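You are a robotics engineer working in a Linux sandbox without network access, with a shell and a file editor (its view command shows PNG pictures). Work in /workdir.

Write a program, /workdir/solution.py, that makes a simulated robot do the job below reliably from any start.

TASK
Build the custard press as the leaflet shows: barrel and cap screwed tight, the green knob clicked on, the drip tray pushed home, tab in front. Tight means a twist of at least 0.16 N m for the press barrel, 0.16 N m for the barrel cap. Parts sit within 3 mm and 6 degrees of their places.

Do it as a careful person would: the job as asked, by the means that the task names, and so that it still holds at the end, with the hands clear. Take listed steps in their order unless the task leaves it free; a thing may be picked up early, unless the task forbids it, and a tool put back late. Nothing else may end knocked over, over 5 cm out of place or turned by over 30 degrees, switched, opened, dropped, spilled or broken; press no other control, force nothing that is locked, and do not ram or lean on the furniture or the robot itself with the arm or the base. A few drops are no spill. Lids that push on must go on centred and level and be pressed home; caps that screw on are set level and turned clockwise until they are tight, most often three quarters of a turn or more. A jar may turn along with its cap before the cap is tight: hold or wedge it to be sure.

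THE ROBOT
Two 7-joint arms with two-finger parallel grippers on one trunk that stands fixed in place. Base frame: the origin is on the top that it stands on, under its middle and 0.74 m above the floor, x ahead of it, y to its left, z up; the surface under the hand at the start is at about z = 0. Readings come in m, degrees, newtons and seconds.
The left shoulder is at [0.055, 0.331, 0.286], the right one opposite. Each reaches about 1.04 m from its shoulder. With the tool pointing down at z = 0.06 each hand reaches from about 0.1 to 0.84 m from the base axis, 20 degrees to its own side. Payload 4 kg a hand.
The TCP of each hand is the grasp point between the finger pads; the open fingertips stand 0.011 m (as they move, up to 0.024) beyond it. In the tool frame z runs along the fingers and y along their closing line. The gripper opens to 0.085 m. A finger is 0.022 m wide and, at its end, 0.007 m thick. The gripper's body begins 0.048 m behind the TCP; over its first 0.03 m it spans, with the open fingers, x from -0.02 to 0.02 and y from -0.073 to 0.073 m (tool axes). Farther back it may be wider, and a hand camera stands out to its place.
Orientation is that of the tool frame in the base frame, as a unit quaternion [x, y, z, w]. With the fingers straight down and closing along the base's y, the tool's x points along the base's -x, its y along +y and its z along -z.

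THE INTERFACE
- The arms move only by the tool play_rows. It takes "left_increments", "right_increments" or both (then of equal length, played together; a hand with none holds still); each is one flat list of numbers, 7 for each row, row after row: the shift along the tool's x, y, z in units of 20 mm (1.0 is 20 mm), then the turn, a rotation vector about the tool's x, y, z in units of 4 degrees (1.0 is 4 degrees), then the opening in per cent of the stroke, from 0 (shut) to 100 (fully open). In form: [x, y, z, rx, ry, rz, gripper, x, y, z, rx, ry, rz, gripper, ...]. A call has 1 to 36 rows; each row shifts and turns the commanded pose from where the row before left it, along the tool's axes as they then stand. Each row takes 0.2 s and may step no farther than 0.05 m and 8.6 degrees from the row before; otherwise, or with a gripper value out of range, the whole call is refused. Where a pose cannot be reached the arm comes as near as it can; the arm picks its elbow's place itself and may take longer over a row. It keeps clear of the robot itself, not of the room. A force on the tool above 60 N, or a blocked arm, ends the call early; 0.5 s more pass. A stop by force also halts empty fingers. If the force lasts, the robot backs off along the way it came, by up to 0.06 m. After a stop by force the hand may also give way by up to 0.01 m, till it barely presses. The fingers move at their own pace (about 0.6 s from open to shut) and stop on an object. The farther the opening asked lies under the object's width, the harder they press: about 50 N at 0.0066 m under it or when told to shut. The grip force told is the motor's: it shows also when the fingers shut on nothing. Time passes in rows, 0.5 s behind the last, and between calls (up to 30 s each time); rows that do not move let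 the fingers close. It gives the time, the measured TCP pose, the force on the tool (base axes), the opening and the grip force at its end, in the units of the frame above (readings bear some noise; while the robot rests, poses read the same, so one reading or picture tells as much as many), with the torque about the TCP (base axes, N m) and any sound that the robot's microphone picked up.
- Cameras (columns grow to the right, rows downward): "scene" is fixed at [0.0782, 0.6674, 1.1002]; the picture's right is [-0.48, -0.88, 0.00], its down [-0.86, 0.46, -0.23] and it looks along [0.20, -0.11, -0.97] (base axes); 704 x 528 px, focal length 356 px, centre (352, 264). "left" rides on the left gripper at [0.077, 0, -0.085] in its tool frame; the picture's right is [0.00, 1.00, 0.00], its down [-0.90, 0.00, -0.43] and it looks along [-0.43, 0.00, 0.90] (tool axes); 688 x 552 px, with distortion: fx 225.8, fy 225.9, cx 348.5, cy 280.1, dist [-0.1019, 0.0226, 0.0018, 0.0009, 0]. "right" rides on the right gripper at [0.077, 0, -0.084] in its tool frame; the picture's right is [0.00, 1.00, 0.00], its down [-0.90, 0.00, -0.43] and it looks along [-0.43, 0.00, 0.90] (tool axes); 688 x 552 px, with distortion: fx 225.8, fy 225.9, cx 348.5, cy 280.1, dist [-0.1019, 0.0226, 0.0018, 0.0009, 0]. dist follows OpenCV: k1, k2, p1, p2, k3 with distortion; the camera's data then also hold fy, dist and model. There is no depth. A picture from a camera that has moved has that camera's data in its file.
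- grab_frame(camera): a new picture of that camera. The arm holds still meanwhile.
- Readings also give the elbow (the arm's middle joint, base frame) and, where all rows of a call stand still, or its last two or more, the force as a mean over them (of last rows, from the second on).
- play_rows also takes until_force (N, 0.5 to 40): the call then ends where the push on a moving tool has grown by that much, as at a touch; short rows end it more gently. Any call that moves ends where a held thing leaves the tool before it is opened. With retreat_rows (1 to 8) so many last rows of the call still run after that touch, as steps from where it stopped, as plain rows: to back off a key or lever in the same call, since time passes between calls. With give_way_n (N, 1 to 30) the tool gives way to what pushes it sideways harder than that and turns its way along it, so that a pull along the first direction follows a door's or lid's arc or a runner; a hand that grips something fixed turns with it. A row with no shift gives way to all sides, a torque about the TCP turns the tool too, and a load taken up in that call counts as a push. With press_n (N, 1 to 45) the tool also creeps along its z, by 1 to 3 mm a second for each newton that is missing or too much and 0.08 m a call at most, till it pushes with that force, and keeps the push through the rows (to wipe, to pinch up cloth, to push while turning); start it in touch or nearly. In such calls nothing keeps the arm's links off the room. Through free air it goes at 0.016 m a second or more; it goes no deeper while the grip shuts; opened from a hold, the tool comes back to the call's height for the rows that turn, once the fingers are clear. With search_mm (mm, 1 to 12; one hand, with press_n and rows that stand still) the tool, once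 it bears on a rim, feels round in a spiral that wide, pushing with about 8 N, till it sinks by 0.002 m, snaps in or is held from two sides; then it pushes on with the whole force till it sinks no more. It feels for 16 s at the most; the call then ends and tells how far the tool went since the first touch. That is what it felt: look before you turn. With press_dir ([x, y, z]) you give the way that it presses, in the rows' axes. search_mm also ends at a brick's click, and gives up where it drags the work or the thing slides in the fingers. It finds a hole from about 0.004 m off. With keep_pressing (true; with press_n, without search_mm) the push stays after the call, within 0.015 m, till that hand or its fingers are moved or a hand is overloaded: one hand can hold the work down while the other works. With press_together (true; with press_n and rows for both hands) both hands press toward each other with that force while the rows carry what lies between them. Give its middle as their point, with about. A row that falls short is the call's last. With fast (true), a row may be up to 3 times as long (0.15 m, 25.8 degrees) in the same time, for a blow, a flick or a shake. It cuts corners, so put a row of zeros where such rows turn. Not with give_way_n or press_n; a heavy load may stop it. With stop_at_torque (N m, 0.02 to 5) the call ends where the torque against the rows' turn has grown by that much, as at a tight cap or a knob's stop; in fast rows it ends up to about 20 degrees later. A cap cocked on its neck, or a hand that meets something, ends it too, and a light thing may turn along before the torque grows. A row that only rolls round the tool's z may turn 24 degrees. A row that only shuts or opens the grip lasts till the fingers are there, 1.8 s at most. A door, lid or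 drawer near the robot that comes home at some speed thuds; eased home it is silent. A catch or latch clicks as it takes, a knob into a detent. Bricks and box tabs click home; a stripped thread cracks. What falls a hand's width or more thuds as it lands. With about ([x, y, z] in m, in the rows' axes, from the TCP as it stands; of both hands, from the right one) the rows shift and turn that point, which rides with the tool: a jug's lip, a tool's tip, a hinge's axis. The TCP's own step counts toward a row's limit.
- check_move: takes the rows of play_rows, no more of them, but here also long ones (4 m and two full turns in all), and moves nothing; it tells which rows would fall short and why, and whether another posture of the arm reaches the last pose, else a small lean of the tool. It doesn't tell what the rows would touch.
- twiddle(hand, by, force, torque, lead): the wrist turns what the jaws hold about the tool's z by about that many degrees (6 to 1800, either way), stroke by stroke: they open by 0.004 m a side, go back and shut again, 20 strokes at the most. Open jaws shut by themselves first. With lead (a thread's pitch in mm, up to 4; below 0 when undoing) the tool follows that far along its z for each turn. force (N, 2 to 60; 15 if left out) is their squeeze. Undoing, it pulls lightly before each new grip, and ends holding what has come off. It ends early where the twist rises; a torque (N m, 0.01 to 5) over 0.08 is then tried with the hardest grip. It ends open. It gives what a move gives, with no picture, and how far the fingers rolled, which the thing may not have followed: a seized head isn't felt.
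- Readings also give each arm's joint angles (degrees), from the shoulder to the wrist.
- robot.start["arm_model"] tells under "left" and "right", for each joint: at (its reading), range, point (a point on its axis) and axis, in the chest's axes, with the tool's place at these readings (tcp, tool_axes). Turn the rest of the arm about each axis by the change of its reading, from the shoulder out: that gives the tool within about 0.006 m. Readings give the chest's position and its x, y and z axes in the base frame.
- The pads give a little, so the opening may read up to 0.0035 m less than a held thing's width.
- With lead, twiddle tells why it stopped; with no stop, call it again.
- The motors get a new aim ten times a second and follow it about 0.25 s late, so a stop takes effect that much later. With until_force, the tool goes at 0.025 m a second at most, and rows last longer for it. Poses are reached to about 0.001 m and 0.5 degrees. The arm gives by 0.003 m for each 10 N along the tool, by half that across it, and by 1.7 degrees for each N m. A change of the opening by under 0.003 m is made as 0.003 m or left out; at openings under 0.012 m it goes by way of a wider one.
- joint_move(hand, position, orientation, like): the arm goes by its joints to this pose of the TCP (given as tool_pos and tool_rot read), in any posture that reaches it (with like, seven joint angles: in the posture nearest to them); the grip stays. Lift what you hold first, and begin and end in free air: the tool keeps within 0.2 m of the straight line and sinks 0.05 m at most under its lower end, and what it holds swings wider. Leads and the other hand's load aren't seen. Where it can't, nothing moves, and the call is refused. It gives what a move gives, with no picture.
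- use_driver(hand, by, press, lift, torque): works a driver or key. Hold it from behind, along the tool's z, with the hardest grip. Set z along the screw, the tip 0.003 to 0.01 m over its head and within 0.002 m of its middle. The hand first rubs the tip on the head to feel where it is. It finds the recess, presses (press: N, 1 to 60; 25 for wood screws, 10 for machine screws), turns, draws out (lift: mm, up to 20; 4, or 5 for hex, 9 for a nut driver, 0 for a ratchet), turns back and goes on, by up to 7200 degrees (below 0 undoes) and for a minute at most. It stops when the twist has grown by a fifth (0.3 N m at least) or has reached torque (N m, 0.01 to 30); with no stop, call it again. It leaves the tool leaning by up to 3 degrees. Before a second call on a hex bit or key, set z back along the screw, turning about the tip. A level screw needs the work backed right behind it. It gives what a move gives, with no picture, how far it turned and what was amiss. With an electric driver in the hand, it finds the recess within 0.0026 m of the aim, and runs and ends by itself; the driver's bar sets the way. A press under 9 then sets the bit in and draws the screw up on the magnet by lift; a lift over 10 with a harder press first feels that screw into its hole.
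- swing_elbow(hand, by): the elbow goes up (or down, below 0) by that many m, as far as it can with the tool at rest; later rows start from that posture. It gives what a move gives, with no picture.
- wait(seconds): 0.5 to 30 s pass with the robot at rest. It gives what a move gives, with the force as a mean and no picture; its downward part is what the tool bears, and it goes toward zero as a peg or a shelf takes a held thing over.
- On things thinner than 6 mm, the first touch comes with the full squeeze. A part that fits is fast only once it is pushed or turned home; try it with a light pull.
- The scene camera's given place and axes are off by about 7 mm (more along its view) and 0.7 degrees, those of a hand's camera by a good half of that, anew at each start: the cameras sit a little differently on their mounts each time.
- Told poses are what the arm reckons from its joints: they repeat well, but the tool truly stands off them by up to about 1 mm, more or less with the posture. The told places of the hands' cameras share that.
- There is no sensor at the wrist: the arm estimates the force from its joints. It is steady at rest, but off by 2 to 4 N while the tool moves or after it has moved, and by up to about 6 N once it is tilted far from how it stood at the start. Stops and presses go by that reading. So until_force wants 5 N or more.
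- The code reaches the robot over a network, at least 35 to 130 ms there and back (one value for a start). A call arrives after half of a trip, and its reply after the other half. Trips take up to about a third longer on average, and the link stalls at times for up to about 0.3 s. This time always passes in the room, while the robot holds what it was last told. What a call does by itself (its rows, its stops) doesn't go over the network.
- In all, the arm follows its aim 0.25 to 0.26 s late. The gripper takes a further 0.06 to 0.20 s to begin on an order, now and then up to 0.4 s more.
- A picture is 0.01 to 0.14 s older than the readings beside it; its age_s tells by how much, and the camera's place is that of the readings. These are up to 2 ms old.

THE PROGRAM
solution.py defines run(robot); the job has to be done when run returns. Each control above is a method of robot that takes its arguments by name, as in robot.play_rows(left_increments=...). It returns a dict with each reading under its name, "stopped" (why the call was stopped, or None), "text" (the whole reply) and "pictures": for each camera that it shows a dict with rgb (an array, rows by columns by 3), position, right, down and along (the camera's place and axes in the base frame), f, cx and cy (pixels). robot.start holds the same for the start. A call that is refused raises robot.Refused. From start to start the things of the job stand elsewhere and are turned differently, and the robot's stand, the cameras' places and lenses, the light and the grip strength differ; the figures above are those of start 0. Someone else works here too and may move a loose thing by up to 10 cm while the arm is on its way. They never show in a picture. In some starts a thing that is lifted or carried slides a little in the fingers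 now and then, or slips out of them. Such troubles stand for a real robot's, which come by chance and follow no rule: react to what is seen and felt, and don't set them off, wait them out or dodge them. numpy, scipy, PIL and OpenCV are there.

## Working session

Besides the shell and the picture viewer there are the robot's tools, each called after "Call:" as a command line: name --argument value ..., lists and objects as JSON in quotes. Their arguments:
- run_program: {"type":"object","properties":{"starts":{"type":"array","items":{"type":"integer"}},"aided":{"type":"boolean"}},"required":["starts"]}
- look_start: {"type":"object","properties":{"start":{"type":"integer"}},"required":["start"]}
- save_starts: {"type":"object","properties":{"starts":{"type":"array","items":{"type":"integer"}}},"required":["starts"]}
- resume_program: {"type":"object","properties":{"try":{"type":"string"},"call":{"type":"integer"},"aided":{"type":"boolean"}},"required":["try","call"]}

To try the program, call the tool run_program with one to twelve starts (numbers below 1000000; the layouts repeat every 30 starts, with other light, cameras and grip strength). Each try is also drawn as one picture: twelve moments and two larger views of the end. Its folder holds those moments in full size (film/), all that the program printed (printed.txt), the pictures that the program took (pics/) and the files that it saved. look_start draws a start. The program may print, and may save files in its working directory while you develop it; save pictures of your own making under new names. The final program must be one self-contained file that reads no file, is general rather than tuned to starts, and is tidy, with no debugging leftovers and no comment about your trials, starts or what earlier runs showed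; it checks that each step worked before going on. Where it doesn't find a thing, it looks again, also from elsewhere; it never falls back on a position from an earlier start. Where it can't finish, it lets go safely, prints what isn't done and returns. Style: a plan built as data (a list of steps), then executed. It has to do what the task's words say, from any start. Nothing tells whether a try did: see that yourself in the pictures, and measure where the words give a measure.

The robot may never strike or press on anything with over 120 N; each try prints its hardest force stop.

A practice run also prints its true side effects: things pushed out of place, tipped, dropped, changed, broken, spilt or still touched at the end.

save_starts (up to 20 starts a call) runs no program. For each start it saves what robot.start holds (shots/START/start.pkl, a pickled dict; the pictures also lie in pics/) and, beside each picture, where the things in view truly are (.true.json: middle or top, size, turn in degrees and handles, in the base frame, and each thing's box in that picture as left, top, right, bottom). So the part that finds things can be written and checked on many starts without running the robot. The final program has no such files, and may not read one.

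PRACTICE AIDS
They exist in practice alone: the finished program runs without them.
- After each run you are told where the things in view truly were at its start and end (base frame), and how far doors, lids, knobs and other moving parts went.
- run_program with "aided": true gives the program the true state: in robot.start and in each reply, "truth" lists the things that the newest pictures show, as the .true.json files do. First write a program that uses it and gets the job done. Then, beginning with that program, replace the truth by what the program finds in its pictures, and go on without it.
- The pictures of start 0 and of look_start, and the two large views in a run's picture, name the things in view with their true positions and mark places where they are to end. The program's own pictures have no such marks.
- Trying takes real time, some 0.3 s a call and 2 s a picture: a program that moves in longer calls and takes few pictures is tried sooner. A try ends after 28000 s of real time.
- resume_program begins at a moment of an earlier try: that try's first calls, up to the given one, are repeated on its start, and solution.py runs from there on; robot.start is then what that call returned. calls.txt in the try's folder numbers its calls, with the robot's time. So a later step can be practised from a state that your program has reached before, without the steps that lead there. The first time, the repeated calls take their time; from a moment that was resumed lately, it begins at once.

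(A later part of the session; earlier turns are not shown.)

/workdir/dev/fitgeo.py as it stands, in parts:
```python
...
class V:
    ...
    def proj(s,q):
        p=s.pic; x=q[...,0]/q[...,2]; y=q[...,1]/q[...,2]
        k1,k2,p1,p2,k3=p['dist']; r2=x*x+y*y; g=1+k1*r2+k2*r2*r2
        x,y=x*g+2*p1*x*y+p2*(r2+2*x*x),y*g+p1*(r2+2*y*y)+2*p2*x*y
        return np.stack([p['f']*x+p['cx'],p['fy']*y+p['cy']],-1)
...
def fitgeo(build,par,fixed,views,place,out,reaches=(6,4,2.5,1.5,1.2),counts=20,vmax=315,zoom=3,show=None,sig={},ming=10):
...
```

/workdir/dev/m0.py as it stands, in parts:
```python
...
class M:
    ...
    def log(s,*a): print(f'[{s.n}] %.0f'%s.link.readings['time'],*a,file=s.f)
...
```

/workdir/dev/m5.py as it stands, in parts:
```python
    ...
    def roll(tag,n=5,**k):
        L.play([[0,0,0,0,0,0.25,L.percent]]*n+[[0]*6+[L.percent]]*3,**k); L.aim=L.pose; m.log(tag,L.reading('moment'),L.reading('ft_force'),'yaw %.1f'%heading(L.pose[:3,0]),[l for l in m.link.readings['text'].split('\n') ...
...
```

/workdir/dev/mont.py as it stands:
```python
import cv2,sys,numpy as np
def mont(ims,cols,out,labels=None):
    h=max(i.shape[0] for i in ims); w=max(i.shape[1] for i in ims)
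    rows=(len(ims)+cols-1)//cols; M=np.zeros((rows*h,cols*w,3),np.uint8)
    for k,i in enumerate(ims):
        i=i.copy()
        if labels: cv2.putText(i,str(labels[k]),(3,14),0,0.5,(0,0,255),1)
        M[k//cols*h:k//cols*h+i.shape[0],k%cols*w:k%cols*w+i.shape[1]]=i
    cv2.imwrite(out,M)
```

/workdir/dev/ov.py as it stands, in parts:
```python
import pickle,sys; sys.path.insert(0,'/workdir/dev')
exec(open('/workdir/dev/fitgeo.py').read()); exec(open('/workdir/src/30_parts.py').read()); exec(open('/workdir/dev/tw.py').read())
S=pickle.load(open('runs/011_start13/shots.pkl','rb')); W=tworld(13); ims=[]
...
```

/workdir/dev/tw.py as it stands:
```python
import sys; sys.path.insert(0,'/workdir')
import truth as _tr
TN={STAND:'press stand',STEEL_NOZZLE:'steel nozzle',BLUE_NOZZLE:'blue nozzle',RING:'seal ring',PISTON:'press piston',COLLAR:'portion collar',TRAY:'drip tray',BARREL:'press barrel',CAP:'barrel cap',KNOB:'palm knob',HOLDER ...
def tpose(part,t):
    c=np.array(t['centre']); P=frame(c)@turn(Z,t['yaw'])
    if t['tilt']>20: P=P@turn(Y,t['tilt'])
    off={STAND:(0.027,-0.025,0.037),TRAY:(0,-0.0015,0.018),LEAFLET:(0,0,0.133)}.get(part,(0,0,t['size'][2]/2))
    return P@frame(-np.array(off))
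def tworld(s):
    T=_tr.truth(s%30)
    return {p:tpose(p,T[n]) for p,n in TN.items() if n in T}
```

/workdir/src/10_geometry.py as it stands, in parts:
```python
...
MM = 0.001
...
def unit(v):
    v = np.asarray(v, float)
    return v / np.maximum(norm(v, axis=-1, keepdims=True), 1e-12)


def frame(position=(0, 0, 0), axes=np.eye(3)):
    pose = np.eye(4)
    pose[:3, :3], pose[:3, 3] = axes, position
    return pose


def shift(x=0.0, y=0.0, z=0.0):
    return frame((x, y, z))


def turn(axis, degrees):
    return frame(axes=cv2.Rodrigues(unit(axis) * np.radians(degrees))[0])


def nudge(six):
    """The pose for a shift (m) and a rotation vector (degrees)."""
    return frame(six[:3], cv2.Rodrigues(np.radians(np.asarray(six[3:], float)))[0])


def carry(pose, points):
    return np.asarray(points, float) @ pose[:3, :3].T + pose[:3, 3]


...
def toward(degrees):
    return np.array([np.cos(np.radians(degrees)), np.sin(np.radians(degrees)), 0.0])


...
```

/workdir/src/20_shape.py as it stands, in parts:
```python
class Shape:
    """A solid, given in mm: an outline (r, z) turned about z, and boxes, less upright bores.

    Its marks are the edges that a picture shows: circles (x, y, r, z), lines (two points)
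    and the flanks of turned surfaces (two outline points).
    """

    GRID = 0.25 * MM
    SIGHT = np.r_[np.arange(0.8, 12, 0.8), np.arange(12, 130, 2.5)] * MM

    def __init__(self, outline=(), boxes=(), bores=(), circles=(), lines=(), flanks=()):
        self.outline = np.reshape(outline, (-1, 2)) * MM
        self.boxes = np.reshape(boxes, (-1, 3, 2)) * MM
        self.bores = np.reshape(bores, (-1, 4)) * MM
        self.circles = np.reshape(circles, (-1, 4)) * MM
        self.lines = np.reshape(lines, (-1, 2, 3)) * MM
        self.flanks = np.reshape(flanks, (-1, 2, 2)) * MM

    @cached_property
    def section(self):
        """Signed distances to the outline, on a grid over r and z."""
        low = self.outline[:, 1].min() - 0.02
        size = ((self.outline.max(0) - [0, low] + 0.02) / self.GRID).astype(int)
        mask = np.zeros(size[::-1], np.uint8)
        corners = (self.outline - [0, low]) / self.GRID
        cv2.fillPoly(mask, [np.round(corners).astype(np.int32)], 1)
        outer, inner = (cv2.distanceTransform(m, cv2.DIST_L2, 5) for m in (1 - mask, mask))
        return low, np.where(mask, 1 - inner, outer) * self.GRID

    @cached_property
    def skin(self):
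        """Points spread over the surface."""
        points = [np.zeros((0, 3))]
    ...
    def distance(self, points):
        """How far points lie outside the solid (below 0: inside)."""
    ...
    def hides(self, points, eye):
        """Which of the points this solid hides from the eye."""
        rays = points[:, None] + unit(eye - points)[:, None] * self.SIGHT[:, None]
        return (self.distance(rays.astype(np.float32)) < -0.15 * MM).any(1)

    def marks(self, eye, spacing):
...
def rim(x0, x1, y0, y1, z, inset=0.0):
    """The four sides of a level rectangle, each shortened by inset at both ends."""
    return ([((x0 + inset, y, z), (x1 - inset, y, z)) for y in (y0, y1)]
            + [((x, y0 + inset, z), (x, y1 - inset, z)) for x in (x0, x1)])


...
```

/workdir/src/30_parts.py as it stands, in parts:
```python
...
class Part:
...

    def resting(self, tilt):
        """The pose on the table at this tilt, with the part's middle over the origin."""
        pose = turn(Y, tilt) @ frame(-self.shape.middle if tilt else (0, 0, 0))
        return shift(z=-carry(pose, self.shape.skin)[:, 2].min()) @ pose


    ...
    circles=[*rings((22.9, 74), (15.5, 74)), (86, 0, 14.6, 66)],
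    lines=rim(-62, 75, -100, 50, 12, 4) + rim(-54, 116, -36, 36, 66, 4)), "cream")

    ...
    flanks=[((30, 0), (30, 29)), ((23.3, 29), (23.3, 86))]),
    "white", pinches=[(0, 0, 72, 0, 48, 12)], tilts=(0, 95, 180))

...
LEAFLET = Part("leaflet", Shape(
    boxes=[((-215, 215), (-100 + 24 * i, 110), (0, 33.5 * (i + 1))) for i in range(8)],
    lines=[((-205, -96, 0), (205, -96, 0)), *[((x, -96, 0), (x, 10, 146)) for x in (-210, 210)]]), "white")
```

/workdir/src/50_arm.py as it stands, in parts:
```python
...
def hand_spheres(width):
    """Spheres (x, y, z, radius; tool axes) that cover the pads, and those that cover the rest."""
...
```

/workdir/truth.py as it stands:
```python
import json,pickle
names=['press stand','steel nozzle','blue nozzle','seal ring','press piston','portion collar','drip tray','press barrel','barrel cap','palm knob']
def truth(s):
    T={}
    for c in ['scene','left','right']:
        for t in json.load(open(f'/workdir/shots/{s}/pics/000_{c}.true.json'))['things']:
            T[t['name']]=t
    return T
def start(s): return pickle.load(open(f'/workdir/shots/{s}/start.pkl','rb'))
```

View /workdir/v/a.png

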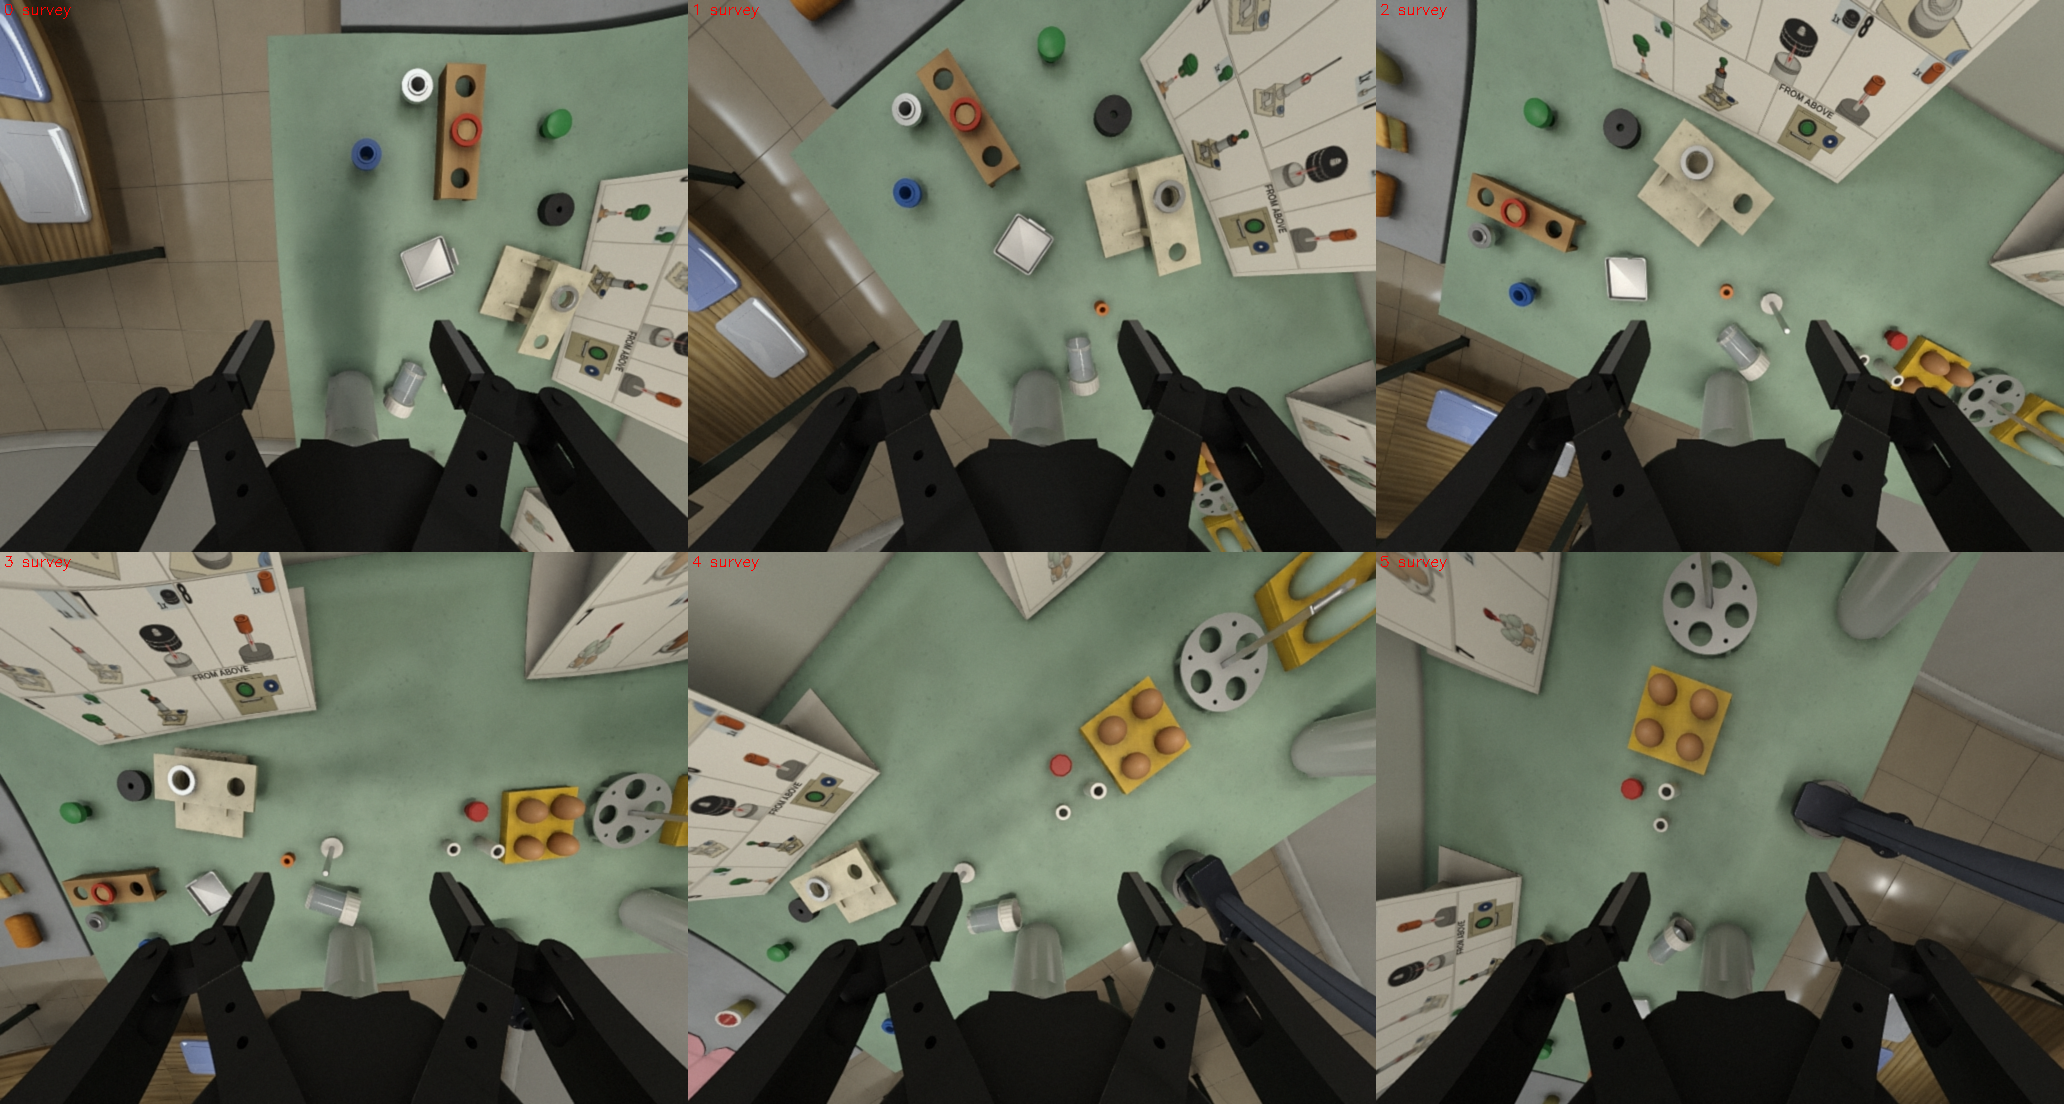

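View /workdir/v/b.png

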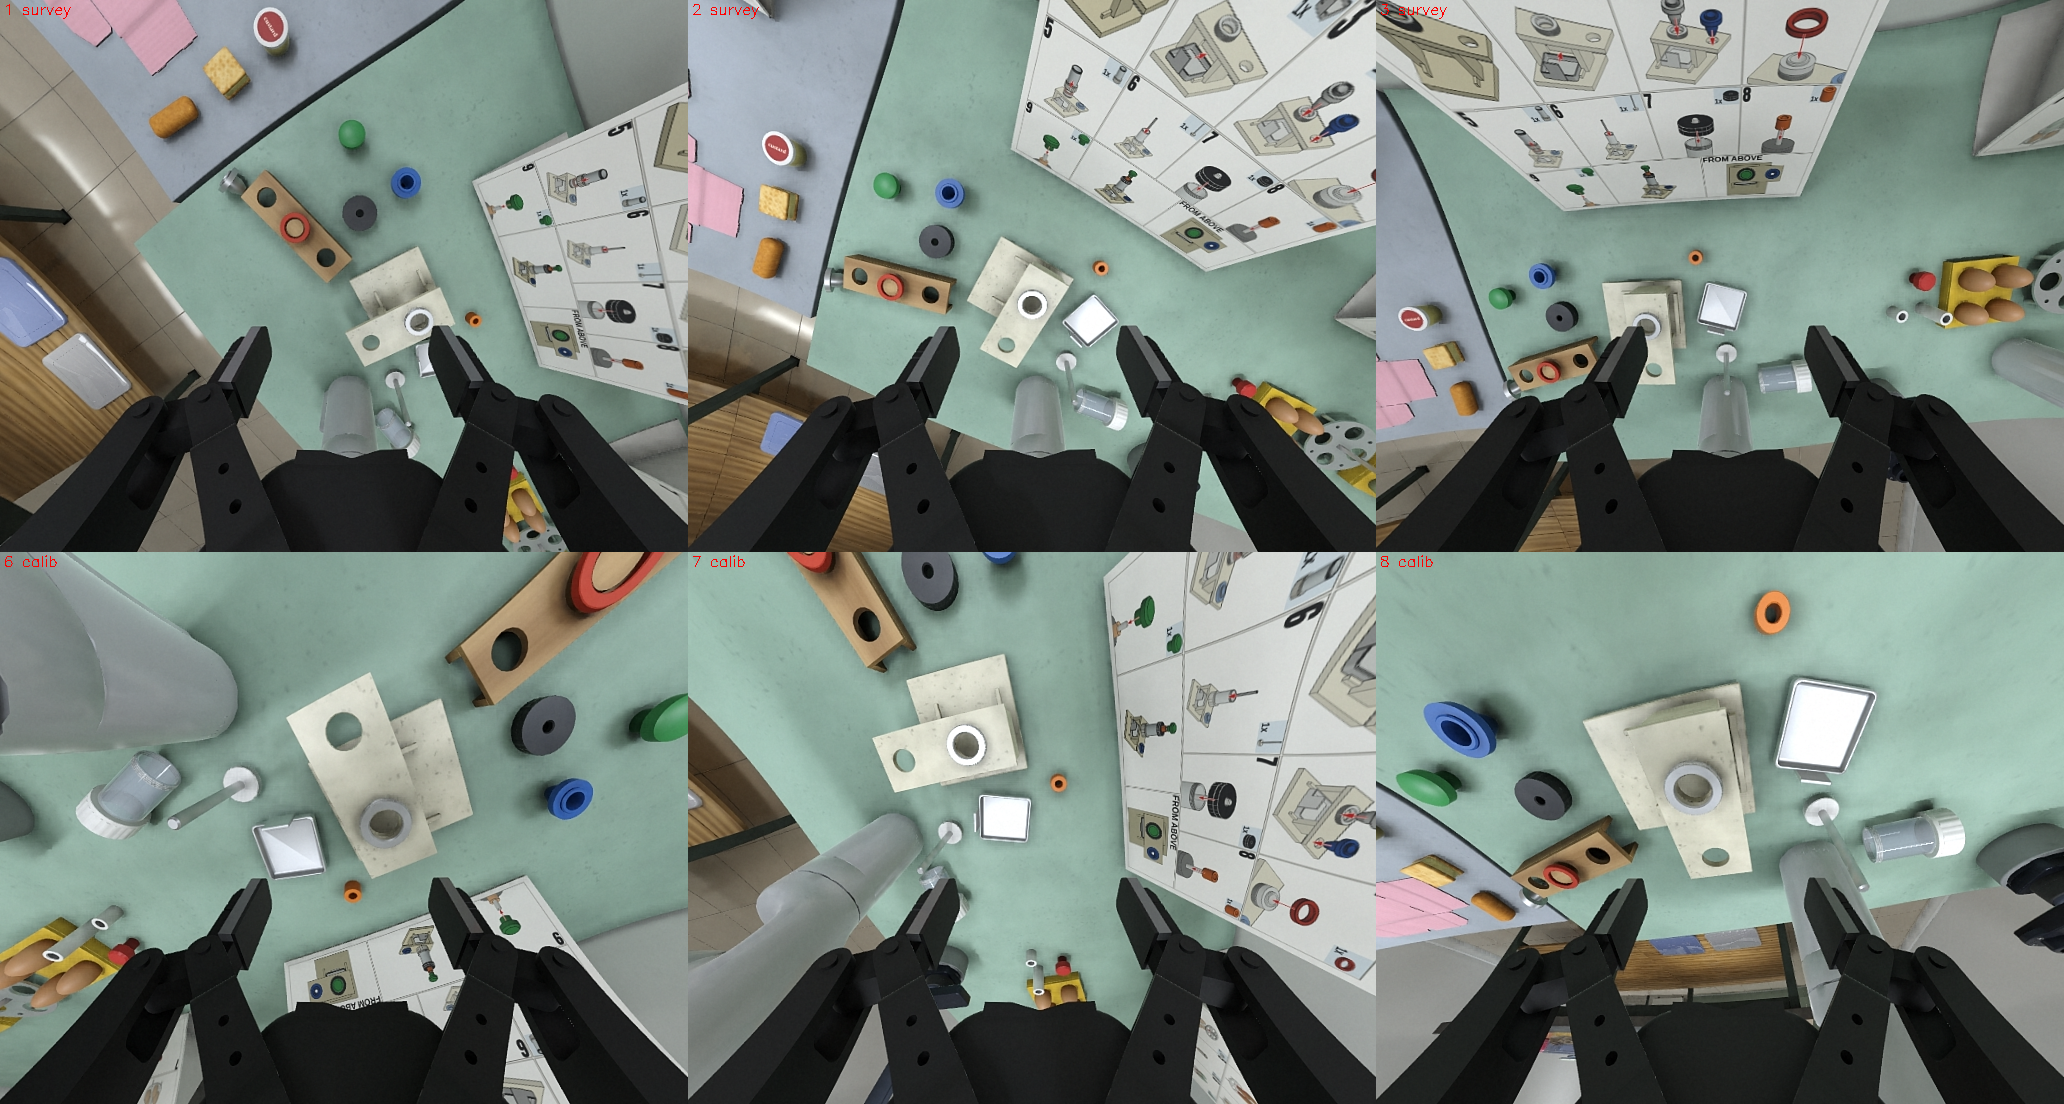

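```bash
cd /workdir && cat > dev/col.py <<'E'
import sys,pickle,glob; sys.path.insert(0,'/workdir/dev')
exec(open('dev/fitgeo.py').read()); exec(open('src/30_parts.py').read()); exec(open('dev/tw.py').read())
runs=[0,31,35,7,44,16,48,19,51,25,57,28]
for s in runs:
    S=pickle.load(open(f'runs/018_start{s}/shots.pkl','rb')); out=[]
    for sh in S:
        v=V(sh); g=np.mgrid[0.1:0.55:0.01,0.1:0.8:0.01].reshape(2,-1).T; q=carry(inv(v.cam),np.c_[g,0*g[:,0]]); uv=v.proj(q)
        ok=(q[:,2]>0.05)&(norm(q[:,:2]/q[:,2:],axis=1)<1.8)&(uv.min(1)>0)&(uv[:,0]<687)&(uv[:,1]<310); c=v.img[uv[ok,1].astype(int),uv[ok,0].astype(int)]
        c=c[(c[:,1]>1.08*c[:,0])&(c[:,1]>1.03*c[:,2])]
        out.append(np.median(c,0) if len(c)>50 else np.zeros(3))
    out=np.array(out); print(s,out[1],out[:,1].astype(int),'f',S[0]['pic']['f'],S[0]['pic']['dist'][:2],S[0]['pic'].get('age_s'))
print(S[0]['pic'].keys(),S[0]['pic']['right'],S[0]['pic']['position'])
E
python dev/col.py
```

```text
0 [119. 136. 115.] [141 136 145 137 142 124 142 141 137 139 136] f 225.8 [-0.102  0.023] 0.113
31 [134. 157. 136.] [176 157 155 155 173 154 147 156 166 154 153] f 225.8 [-0.102  0.023] 0.055
35 [132. 160. 150.] [168 160 157 153 169 161 159 160 177 158 166] f 225.8 [-0.102  0.023] 0.101
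7 [161. 177. 151.] [167 177 161 159 130 163 156 137 151 142 154] f 225.8 [-0.102  0.023] 0.11
44 [130. 157. 145.] [174 157 170 161 164 181 161 166 172 158 172] f 225.8 [-0.102  0.023] 0.12
16 [138. 153. 127.] [170 153 163 153 162 171 152 170 160 150 160] f 225.8 [-0.102  0.023] 0.029
48 [136. 152. 125.] [172 152 133 157 158 151 160 151 148 158 151] f 225.8 [-0.102  0.023] 0.041
19 [142. 161. 141.] [159 161 170 148 160 161 174 156 175 156 149] f 225.8 [-0.102  0.023] 0.025
51 [127. 147. 127.] [168 147 154 140 138 141 150 144 129 151 155] f 225.8 [-0.102  0.023] 0.047
25 [149. 170. 145.] [165 170 172 169 173 180 187 179 162 151 165] f 225.8 [-0.102  0.023] 0.038
57 [158. 182. 167.] [193 182 182 194 186 178 180 184 186 179 178] f 225.8 [-0.102  0.023] 0.04
28 [113. 127. 108.] [134 127 135 125 134 119 134 132 132 138 141] f 225.8 [-0.102  0.023] 0.024
dict_keys(['position', 'right', 'down', 'along', 'f', 'cx', 'cy', 'fy', 'dist', 'model', 'age_s', 'rgb']) [ 1.    -0.001 -0.001] [0.06  0.672 0.41 ]
```

```bash
cd /workdir && cat > dev/col2.py <<'E'
import sys,pickle,glob; sys.path.insert(0,'/workdir/dev')
exec(open('dev/fitgeo.py').read()); exec(open('src/30_parts.py').read()); exec(open('dev/tw.py').read())
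runs=[0,31,35,7,44,16,48,19,51,25,57,28]
import collections
D=collections.defaultdict(list)
for s in runs:
    S=pickle.load(open(f'runs/018_start{s}/shots.pkl','rb')); W=tworld(s)
    for sh in S:
        v=V(sh); g=np.mgrid[0.1:0.55:0.01,0.1:0.8:0.01].reshape(2,-1).T
        def samp(P):
            q=carry(inv(v.cam),P); uv=v.proj(q)
            ok=(q[:,2]>0.05)&(norm(q[:,:2]/q[:,2:],axis=1)<1.8)&(uv.min(1)>0)&(uv[:,0]<687)&(uv[:,1]<310); return v.img[(uv[ok,1]+.5).astype(int),(uv[ok,0]+.5).astype(int)]
        c=samp(np.c_[g,0*g[:,0]]); c=c[(c[:,1]>1.08*c[:,0])&(c[:,1]>1.03*c[:,2])]
        if len(c)<50: continue
        t=np.median(c,0); D['table'].append(c[::20]/t)
        for p,T in W.items():
            if p is LEAFLET: P=np.array([(x,-0.096+k*.106,k*.146) for x in np.linspace(-.2,.2,15) for k in np.linspace(0.05,1,6)])
            else:
                eye=carry(inv(T),v.cam[:3,3]); P=p.shape.skin; P=P[~p.shape.hides(P,eye)]
            D[p.name].append(samp(carry(T,P))/t)
names=list(D); ims=[]
for n in names:
    c=np.vstack(D[n])+0.03; a=np.log(c[:,0]/c[:,1]); b=np.log(c[:,2]/c[:,1]); l=np.log(c.mean(1))
    im=np.zeros((300,300,3),np.uint8); im2=im.copy()
    col=np.clip(c*[135,157,135],0,255)[:,::-1]
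    H=np.zeros((300,300)); np.add.at(H,(np.clip(150-b*100,0,299).astype(int),np.clip(100+a*100,0,299).astype(int)),1)
    H=cv2.GaussianBlur(H,(0,0),1); im=cv2.applyColorMap((255*(H/H.max())**0.4).astype(np.uint8),cv2.COLORMAP_INFERNO)
    for k in range(0,300,50): im[k,:]=im[:,k]=90
    ims.append(im); print(n,len(c),'a',np.percentile(a,[10,30,50,70,90]),'b',np.percentile(b,[10,30,50,70,90]),'l',np.percentile(l,[10,50,90]))
mont(ims,5,'v/a.png',names)
E
python dev/col2.py
```

```text
table 6733 a [-0.016 -0.006  0.     0.005  0.013] b [-0.021 -0.007 -0.001  0.004  0.012] l [-0.188  0.03   0.12 ]
stand 30054 a [0.087 0.154 0.169 0.177 0.188] b [-0.076 -0.022 -0.005  0.01   0.089] l [-0.419  0.148  0.403]
steel nozzle 5174 a [-0.023  0.034  0.118  0.142  0.18 ] b [-0.083 -0.004  0.047  0.102  0.124] l [-0.964 -0.152  0.37 ]
blue nozzle 7870 a [-0.567 -0.345 -0.238 -0.134 -0.028] b [0.019 0.445 0.563 0.635 0.805] l [-1.32  -0.356 -0.103]
seal ring 3945 a [0.355 0.492 0.864 1.001 1.112] b [-0.344 -0.245 -0.204 -0.153 -0.099] l [-0.996 -0.339 -0.081]
piston 6395 a [-0.007  0.028  0.1    0.144  0.16 ] b [-0.019  0.006  0.048  0.078  0.095] l [-0.278  0.023  0.386]
collar 3175 a [0.013 0.213 0.542 0.65  0.793] b [-0.793 -0.526 -0.336 -0.107 -0.018] l [-1.152 -0.262  0.023]
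drip tray 15349 a [-0.012  0.015  0.099  0.135  0.151] b [-0.018  0.008  0.072  0.106  0.127] l [-0.363  0.011  0.49 ]
barrel 11258 a [0.    0.04  0.075 0.102 0.138] b [-0.011  0.03   0.062  0.082  0.107] l [-0.41  -0.059  0.287]
barrel cap 11286 a [-0.028  0.01   0.109  0.135  0.151] b [-0.048  0.005  0.089  0.119  0.138] l [-1.598 -0.596 -0.244]
knob 6684 a [-0.59  -0.499 -0.387 -0.228 -0.033] b [-0.467 -0.391 -0.309 -0.189 -0.034] l [-1.065 -0.387 -0.098]
ring holder 7535 a [0.014 0.291 0.336 0.379 0.978] b [-0.358 -0.252 -0.207 -0.149 -0.031] l [-1.056 -0.329  0.006]
leaflet 3257 a [0.131 0.152 0.157 0.163 0.178] b [-0.029  0.048  0.058  0.066  0.077] l [-0.333  0.224  0.328]
```

View /workdir/v/a.png

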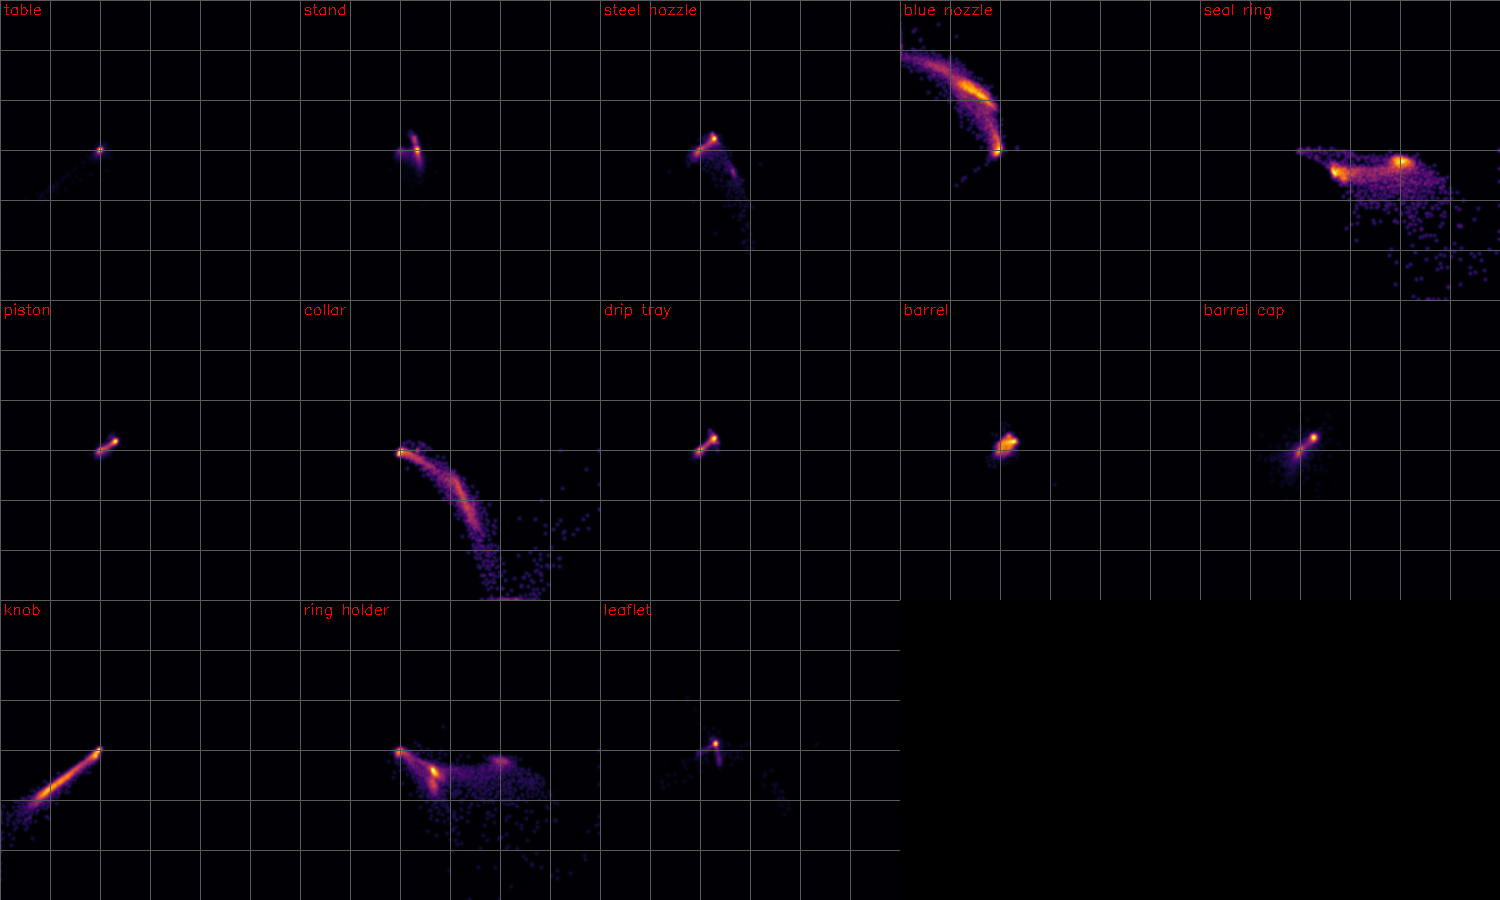

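```bash
cd /workdir && python - <<'E'
import truth,collections
D=collections.defaultdict(list)
for s in range(30):
    for n,t in truth.truth(s).items(): D[n].append(t['centre'])
import numpy as np
for n,c in D.items():
    c=np.array(c); print(n,len(c),c.min(0),c.max(0))
E
python - <<'E'
import re
p='/workdir/src/20_shape.py'; s=open(p).read()
s=s.replace('''    GRID = 0.25 * MM
    SIGHT = np.r_[np.arange(0.8, 12, 0.8), np.arange(12, 130, 2.5)] * MM
''','''    GRID = 0.25 * MM
''')
s=s.replace('''        rays = points[:, None] + unit(eye - points)[:, None] * self.SIGHT[:, None]
        return (self.distance(rays.astype(np.float32)) < -0.15 * MM).any(1)
''','''        rays = unit(eye - points)
        along = ((self.middle - points) * rays).sum(1)
        chord = np.sqrt(np.maximum(self.radius ** 2 - norm(self.middle - points, axis=1) ** 2 + along ** 2, 0))
        run, end = np.maximum(along - chord, 0.8 * MM), np.minimum(along + chord, norm(eye - points, axis=1))
        hidden = np.zeros(len(points), bool)
        while len(live := np.flatnonzero((run < end) & ~hidden)):
            gap = self.distance(points[live, None] + rays[live, None] * (run[live, None] + [0, MM, 2 * MM])[..., None])
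            hidden[live] = gap.min(1) < -0.15 * MM
            run[live] += 2 * MM + np.maximum(gap[:, 2], MM)
        return hidden
''')
open(p,'w').write(s)
E
cat > src/40_vision.py <<'E'
# ----------------------------------------------------------------------------
# Seeing
# ----------------------------------------------------------------------------

# Ranges of log(red / green), log(blue / green) and log(brightness), each less the table's.
COLOURS = {
    "table": ((-0.06, 0.045), (-0.08, 0.04), (-1.3, 0.5)),
    "cream": ((0.12, 0.24), (-0.2, 0.035), (-0.7, 1)),
    "paper": ((0.12, 0.2), (0.02, 0.1), (-0.3, 1)),
    "grey": ((0.04, 0.2), (0.04, 0.2), (-0.6, 1)),
    "black": ((-0.05, 0.3), (0.0, 0.3), (-4, -0.45)),
    "wood": ((0.25, 0.5), (-0.45, -0.12), (-1.3, 0.4)),
    "red": ((0.65, 4), (-0.36, 0.15), (-2, 1)),
    "orange": ((0.45, 1.6), (-3, -0.3), (-1.5, 1)),
    "green": ((-3, -0.2), (-3, -0.15), (-2, 1)),
    "blue": ((-3, -0.05), (0.3, 3), (-2, 1)),
}
BIT = {name: 2 << i for i, name in enumerate(COLOURS)}
SEEN = 1
BALL = unit([p for p in itertools.product((-1, 0, 1), repeat=3) if any(p)])


def table_colour(rgb):
    """The median of the pale green pixels, or None if there are few."""
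    pixels = rgb[::4, ::4].reshape(-1, 3) + 4.0
    red, blue = (np.log(pixels[:, i] / pixels[:, 1]) for i in (0, 2))
    green = (red + blue < -0.13) & (red > -0.35) & (red < -0.03) & (blue > -0.35) & (pixels[:, 1] > 70)
    return np.median(pixels[green], 0) if green.mean() > 0.04 else None


class View:
    """One picture of the hand camera: where things fall in it, its colours and its edges."""

    def __init__(self, picture, mount, tool, width, table):
        axes = Rotation.from_matrix(np.transpose([picture[k] for k in ("right", "down", "along")]))
        self.told = frame(picture["position"], axes.as_matrix())
        self.pose, self.tool, self.rgb = self.told @ mount, tool, picture["rgb"]
        self.focal, self.centre = np.array([picture["f"], picture["fy"]]), np.array([picture["cx"], picture["cy"]])
        self.distortion = picture["dist"]
        self.gain = 150 / table[1]
        self.labels = self.classify(table) * self.uncovered(width)

    @property
    def eye(self):
        return self.pose[:3, 3]

    def project(self, points):
        x, y, z = np.moveaxis(carry(inv(self.pose), points), -1, 0)
        x, y = (np.clip(c / np.maximum(z, 1e-4), -4, 4) for c in (x, y))
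        k1, k2, p1, p2, k3 = self.distortion
        r2 = x * x + y * y
        scale = 1 + r2 * (k1 + r2 * (k2 + r2 * k3)) + 2 * (p1 * y + p2 * x)
        return np.stack([x * scale + p2 * r2, y * scale + p1 * r2], -1) * self.focal + self.centre

    @staticmethod
    def pick(layer, pixels):
        cols, rows = (np.clip(pixels[..., i] + 0.5, 0, layer.shape[1 - i] - 1).astype(int) for i in (0, 1))
        return layer[rows, cols]

    def shows(self, points):
        """The colour bits at these points; 0 outside the picture and behind the hand."""
        return self.pick(self.labels, self.project(points))

    def classify(self, table):
        logs = np.log((cv2.GaussianBlur(self.rgb.astype(np.float32), (0, 0), 0.7) + 4) / table.astype(np.float32))
        features = np.dstack([logs[..., 0] - logs[..., 1], logs[..., 2] - logs[..., 1], logs.mean(2)])
        labels = np.full(features.shape[:2], SEEN, np.uint16)
        for name, ranges in COLOURS.items():
            mask = cv2.inRange(features, *np.transpose(ranges))
            mask = (cv2.erode if name == "table" else cv2.dilate)(mask, cv2.getStructuringElement(cv2.MORPH_CROSS, (3, 3)))
            labels[mask > 0] |= BIT[name]
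        return labels

    def uncovered(self, width):
        mask = np.zeros(self.rgb.shape[:2], np.uint8)
        mask[4:-4, 4:-4] = 1
        for *centre, radius in np.vstack(hand_spheres(width)):
            if centre[0] < 0.03 and centre[2] > -0.09:
                outline = self.project(carry(self.tool, centre + BALL * (radius + MM)))
                cv2.fillConvexPoly(mask, cv2.convexHull(np.round(outline).astype(np.int32)), 0)
        return mask

    @cached_property
    def grain(self):
        """Per pixel, how clearly edges run near it and which way (the doubled angle of their normal)."""
        red, green, blue = cv2.split(cv2.GaussianBlur(self.rgb * np.float32(self.gain), (0, 0), 0.8))
        tensor = 0
        for layer in ((red + green + blue) / 3, 1.5 * (red - green), 1.5 * (blue - green)):
            gx, gy = (cv2.Sobel(layer, cv2.CV_32F, *order, scale=1 / 8) for order in ((1, 0), (0, 1)))
            tensor = tensor + np.dstack([gx * gx - gy * gy, 2 * gx * gy, gx * gx + gy * gy])
        tensor = cv2.GaussianBlur(tensor, (0, 0), 0.8)
        return (tensor[..., :2] / (tensor[..., 2:] + 25)).astype(np.float16)

    def marks(self, shape, pose, solids=(), spacing=3.0):
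        """The shape's visible edge points, their pixels and the edges' normals in the picture."""
        eye = carry(inv(pose), self.eye)
        own, tangents = shape.marks(eye, max(spacing * norm(eye - shape.middle) / self.focal[0], shape.radius / 30))
        points = carry(pose, own)
        keep = np.flatnonzero(self.shows(points))
        for solid, place in [(shape, pose), *solids]:
            keep = keep[~solid.hides(carry(inv(place), points[keep]), carry(inv(place), self.eye))]
        pixels = self.project(points[keep])
        along = unit(self.project(carry(pose, own[keep] + 0.1 * MM * tangents[keep])) - pixels)
        return points[keep], pixels, along[:, ::-1] * [1, -1], len(own)

    def edges(self, pixels, normals, reach):
        """How far along each normal the likeliest edge lies (pixels), and how clear it is (0 to 1)."""
        steps = np.arange(-reach - 1, reach + 1.01, 0.25)
        places = pixels[:, None] + steps[:, None] * normals[:, None]
        along = normals[:, None, ::-1] * [1, -1]
        image = self.rgb.astype(np.float32)
        left, middle, right = (cv2.remap(image, (places + k * along).astype(np.float32), None, cv2.INTER_CUBIC)
                               for k in (-1, 0, 1))
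        profile = (left + middle + right) / 3
        slope = self.gain * norm(profile[:, 4:] - profile[:, :-4], axis=-1)
        before, here, after = slope[:, :-2], slope[:, 1:-1], slope[:, 2:]
        merit = np.where((here > before) & (here >= after), here * np.exp(-(steps[3:-3] / reach) ** 2), 0)
        at = np.arange(len(pixels)), merit.argmax(1)
        fine = 0.125 * (before - after)[at] / np.minimum((before + after - 2 * here)[at], -1e-6)
        across = self.gain * norm((left - right)[:, 3:-3][at], axis=-1) / 2
        clear = np.clip((here[at] - 1.5 * across - 4) / 12, 0, 1) * (merit[at] > 0)
        return steps[3:-3][at[1]] + np.clip(fine, -0.25, 0.25), clear


class Votes:
    """A grid over the table, with what each view shows at each of its cells and heights."""

    CELL, LEVEL, MARGIN = 0.004, 0.008, 60

    def __init__(self, views, low, high):
        self.xs, self.ys = (np.arange(a, b, self.CELL) for a, b in zip(low, high))
        self.views = views
        self.ground = np.stack(np.meshgrid(self.xs, self.ys, [0.0], indexing="ij"), -1)[:, :, 0]
        self.labels, self.shares = {}, {}

    def at(self, level):
        if level not in self.labels:
            self.labels[level] = np.array([view.shows(self.ground + level * self.LEVEL * Z) for view in self.views])
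        return self.labels[level]

    def share(self, colour, level):
        if (colour, level) not in self.shares:
            labels = self.at(level)
            share = (labels & BIT[colour] > 0).sum(0) / ((labels > 0).sum(0) + 0.2)
            self.shares[colour, level] = np.pad((share ** 2).astype(np.float16), self.MARGIN)
        return self.shares[colour, level]

    def match(self, colour, points):
        """For each cell, how well the points have this colour if their origin stands there."""
        total = np.zeros(self.ground.shape[:2], np.float32)
        cells = np.round(points / [self.CELL, self.CELL, self.LEVEL]).astype(int)
        for level in np.unique(cells[:, 2]):
            share = self.share(colour, level).astype(np.float32)
            for i, j in np.clip(cells[cells[:, 2] == level, :2] + self.MARGIN, 0, 2 * self.MARGIN):
                total += share[i:i + len(self.xs), j:j + len(self.ys)]
        return total / len(points)


def levers(points, pulls, pivot):
    """How pixel offsets grow with a shift and a turn in the pivot's axes, given their gradients."""
    return np.c_[pulls @ pivot[:3, :3], np.radians(np.cross(points - pivot[:3, 3], pulls) @ pivot[:3, :3])]


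ON_TABLE = (0.02, 0.02, 0, 0, 0, 10)
MOUNT_PLAY = (0.004, 0.004, 0.006, 0.5, 0.5, 0.5)


def fit(part, pose, views, solids=(), play=ON_TABLE, axes=np.eye(3), reaches=(4, 3, 2, 1.5, 1.5), mount_play=0):
    """Move the part, within its play, till its edges lie on those of the pictures.

    With mount_play the camera's mount is fitted too, and the views are corrected.
    Gives the pose and the share of the edges that were found.
    """
    spread = np.r_[play, np.broadcast_to(mount_play, 6)]
    pivot, start, found = frame(carry(pose, part.shape.middle), axes), pose, 0.0
    mounts, state = [view.pose for view in views], np.zeros(12)
    for reach in reaches:
        rows, offsets, weights, total = [], [], [], 0
        for view in views:
            points, pixels, normals, count = view.marks(part.shape, pose, solids)
            total = max(total, count)
            if len(points):
                offset, clear = view.edges(pixels, normals, reach)
                pulls = np.transpose([((view.project(points + 0.1 * MM * axis) - pixels) * normals).sum(1)
                                      for axis in (X, Y, Z)]) / (0.1 * MM)
                rows.append(np.c_[levers(points, pulls, pivot), -levers(points, pulls, view.pose)] * spread)
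                offsets.append(offset)
                weights.append(np.c_[clear, np.where(crowded(pixels, normals), 0.2, 1)])
        if not rows:
            return pose, 0.0
        rows, offsets, (clear, alone), step = np.vstack(rows), np.concatenate(offsets), np.vstack(weights).T, 0 * state
        for _ in range(6):
            weight = clear * alone / (1 + ((offsets - rows @ step) / (0.3 * reach)) ** 2) ** 2
            step = np.linalg.solve((rows.T * weight) @ rows + np.eye(12), (rows.T * weight) @ offsets - state)
        state = state + step
        pose = pivot @ nudge((state * spread)[:6]) @ inv(pivot) @ start
        for view, mount in zip(views, mounts):
            view.pose = mount @ nudge((state * spread)[6:])
        found = clear @ np.exp(-(offsets - rows @ step) ** 2) / (len(clear) + 0.15 * total)
    return pose, found


def crowded(pixels, normals):
    """Which edge points have another edge running close beside them."""
    apart = pixels[None] - pixels[:, None]
    across = np.abs((apart * normals[:, None]).sum(-1))
    return ((across > 0.7) & (norm(apart, axis=-1) < 3.2) & (np.abs(normals @ normals.T) > 0.93)).any(1)


def painted(part, pose, views):
    """The share of the part that has its colour in the pictures."""
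    labels = np.array([view.shows(carry(pose, part.paint)) for view in views])
    return (labels & BIT[part.colour] > 0).sum() / max((labels > 0).sum(), 1)


def best_views(part, pose, views, count=3):
    """The views that show most of the part, and largest."""
    points = carry(pose, part.paint)
    merits = [(view.shows(points) > 0).mean() ** 2 / norm(view.eye - points.mean(0)) for view in views]
    return [views[i] for i in np.argsort(merits)[::-1][:count] if merits[i] > 0.3 * max(merits)]


def slide(part, poses, views):
    """Of these poses and small shifts of them, the one whose edges agree best with the pictures."""
    shifts = np.array(list(itertools.product(np.arange(-9, 10, 2) * MM, repeat=2)))
    best = (-np.inf, poses[0])
    for pose in poses:
        total, count = 0, 10
        for view in views:
            points, pixels, normals, _ = view.marks(part.shape, pose, spacing=5)
            moves = np.array([view.project(points + MM * axis) - pixels for axis in (X, Y)]) / MM
            grain = view.pick(view.grain, pixels + np.tensordot(shifts, moves, 1))
            doubled = np.c_[normals[:, 0] ** 2 - normals[:, 1] ** 2, 2 * normals[:, 0] * normals[:, 1]]
            total, count = total + np.tensordot(grain.astype(float), doubled, 2), count + len(points)
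        best = max(best, (total.max() / count, shift(*shifts[total.argmax()]) @ pose), key=lambda b: b[0])
    return best[1]


def guesses(part, rest, votes, count):
    """For each likely place of a part that rests like this, the poses that suit its colour there."""
    steps = 1 if part.round and abs(rest[2, 2]) > 0.99 else int(min(90, part.shape.radius * 800))
    poses = [turn(Z, yaw) @ rest for yaw in np.linspace(0, 360, steps, False)]
    scores = np.array([votes.match(part.colour, carry(pose, part.paint))
                       - 0.7 * votes.match(part.colour, fringe(part, pose)) for pose in poses])
    peaks, rows, cols = scores.max(0), *np.ogrid[:len(votes.xs), :len(votes.ys)]
    for _ in range(count):
        i, j = np.unravel_index(peaks.argmax(), peaks.shape)
        if peaks[i, j] < 0.12:
            return
        away = np.hypot(rows - i, cols - j) * votes.CELL
        near = away < 0.3 * part.shape.radius
        yield [frame(votes.ground[near][score.argmax()]) @ pose
               for pose, score in zip(poses, scores[:, near]) if score.max() >= 0.8 * peaks[i, j]]
        peaks[away < part.shape.radius] = 0


def fringe(part, pose):
    """Points a little outside the part's footprint, at the height of its underside."""
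    points = carry(pose, part.shape.skin)
    ways = np.array([toward(a) for a in range(5, 360, 15)])
    corners = points[(points @ ways.T).argmax(0)] + 0.012 * ways
    corners[:, 2] = points[:, 2].min()
    return np.vstack([corners, *(corners + k * (np.roll(corners, 1, 0) - corners) for k in (0.5,))])


def search(part, views, votes, solids, rests, count=3):
    """Sightings of the part, the best first: how well each agrees with the pictures, and its pose."""
    sightings = []
    for rest in rests:
        for poses in guesses(part, rest, votes, count):
            if (chosen := best_views(part, poses[0], views)) and not collides(part, poses[0], solids):
                pose, found = fit(part, slide(part, poses, chosen), chosen, solids)
                sightings.append((found * painted(part, pose, chosen) ** 0.5, pose))
    return sorted(sightings, key=lambda sighting: -sighting[0])


def collides(part, pose, solids):
    points = carry(pose, part.paint)
    return any((shape.distance(carry(inv(place), points)) < -2 * MM).mean() > 0.1 for shape, place in solids)
E
python - <<'E'
p='/workdir/src/30_parts.py'; s=open(p).read()
s=s.replace('"metal"','"grey"').replace('''"white", pinches''','''"grey", pinches''').replace('''(-210, 210)]]), "white")''','''(-210, 210)]]), "paper")''')
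s=s.replace('''    def resting(self, tilt):''','''    @cached_property
    def paint(self):
        """Some points that show the part's colour."""
        points = self.shape.skin[self.shape.skin[:, 2] < 0.13]
        return points[np.linspace(0, len(points) - 1, 80).astype(int)]

    def resting(self, tilt):''')
s=s.replace('''    lines=rim(-62, 75, -100, 50, 12, 4) + rim(-54, 116, -36, 36, 66, 4)), "cream")''','''    lines=[line for z in (0, 12) for line in rim(-62, 75, -100, 50, z, 4)]
    + [line for z in (58.5, 66) for line in rim(-54, 116, -36, 36, z, 4)]), "cream")''')
open(p,'w').write(s)
E
cat > dev/lib.py <<'E'
import sys,pickle,glob,time,os; sys.path.insert(0,'/workdir/dev'); os.environ['OMP_NUM_THREADS']=os.environ['OPENBLAS_NUM_THREADS']='1'
from mont import mont
for f in sorted(glob.glob('/workdir/src/[1-6]*.py')): exec(compile(open(f).read(),f,'exec'))
exec(open('/workdir/dev/tw.py').read())
cv2.setNumThreads(1)
np.set_printoptions(precision=2,suppress=True,linewidth=170)
RUNS=[0,31,35,7,44,16,48,19,51,25,57,28]
def mkview(sh,mount=np.eye(4),last=[None]):
    st=sh['state']; t=table_colour(sh['pic']['rgb']); t=last[0] if t is None else t; last[0]=t
    return View(sh['pic'],mount,frame(st['left_tool_pos'],Rotation.from_quat(st['left_tool_rot']).as_matrix()),st['left_gripper_width'],t)
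def load(s,run='018'): return [mkview(sh) for sh in pickle.load(open(f'/workdir/runs/{run}_start{s}/shots.pkl','rb'))]
PAL=dict(table=(60,90,60),cream=(230,220,150),grey=(170,170,190),paper=(255,255,255),black=(40,40,90),wood=(150,100,50),red=(255,0,0),orange=(255,150,0),green=(0,255,0),blue=(0,80,255))
def labimg(v):
    im=np.zeros(v.rgb.shape,np.uint8); im[v.labels>0]=(120,0,120)
    for n,c in PAL.items(): im[v.labels&BIT[n]>0]=c[::-1]
    im[v.labels==0]=v.rgb[v.labels==0][:,::-1]//2+20
    return im
def overlay(v,items,zoom=1,crop=None,solids=()):
    lo,hi=np.array([0,0]),np.array(v.rgb.shape[1::-1]); U=[]
    for p,T in items: U.append(v.marks(p.shape,T,solids)[1])
    U=np.vstack(U)
    if crop and len(U): lo=np.maximum(U.min(0)-crop,0).astype(int); hi=(U.max(0)+crop).astype(int)
    im=cv2.resize(v.rgb[lo[1]:hi[1],lo[0]:hi[0],::-1],None,fx=zoom,fy=zoom,interpolation=cv2.INTER_CUBIC)
    for u in (U-lo+0.5)*zoom-0.5: cv2.circle(im,tuple(np.round(u).astype(int)),1 if zoom>1 else 0,(255,0,255),-1)
    return im
E
python - <<'E'
exec(open('/workdir/dev/lib.py').read())
t=time.time(); a=load(0); print(time.time()-t); b=load(44); c=load(28)
mont([labimg(v) for v in (a[1],a[3],b[1],b[6],c[1],c[2])],3,'/workdir/v/a.png')
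E
```

```text
press stand 30 [0.231 0.132 0.037] [0.448 0.597 0.037]
steel nozzle 29 [0.027 0.225 0.016] [0.631 0.933 0.018]
blue nozzle 30 [0.085 0.066 0.018] [0.661 0.784 0.018]
seal ring 30 [0.11  0.405 0.046] [0.49  0.855 0.046]
press piston 30 [ 0.064 -0.184  0.062] [0.475 0.439 0.062]
portion collar 30 [ 0.137 -0.064  0.01 ] [0.496 0.551 0.01 ]
drip tray 30 [ 0.133 -0.024  0.018] [0.326 0.604 0.018]
press barrel 30 [ 0.049 -0.125  0.028] [0.325 0.352 0.048]
barrel cap 30 [0.259 0.216 0.009] [0.568 0.769 0.009]
palm knob 30 [0.258 0.214 0.016] [0.646 0.89  0.016]
brown egg 11 [ 0.246 -0.316  0.036] [ 0.314 -0.016  0.036]
lifting knob 13 [ 0.27  -0.22   0.018] [0.32  0.08  0.018]
long sleeve 11 [ 0.255 -0.24   0.03 ] [0.255 0.06  0.03 ]
short sleeve 10 [ 0.205 -0.177  0.015] [0.255 0.123 0.015]
nozzle holder 25 [0.11  0.405 0.023] [0.49  0.776 0.023]
custard press leaflet 22 [ 0.479 -0.098  0.133] [0.665 0.524 0.133]
fried spring roll 17 [0.095 0.668 0.012] [0.591 0.94  0.012]
small cracker sandwich 17 [0.21  0.587 0.011] [0.672 0.94  0.011]
custard pot 16 [0.305 0.52  0.015] [0.739 0.94  0.015]
pink snack box right inner wall 10 [0.708 0.705 0.001] [0.709 0.706 0.001]
pink snack box right wall top 1 [0.731 0.728 0.001] [0.731 0.728 0.001]
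egg holder 2 [ 0.28  -0.05   0.011] [ 0.28  -0.05   0.011]
0.538886547088623
```

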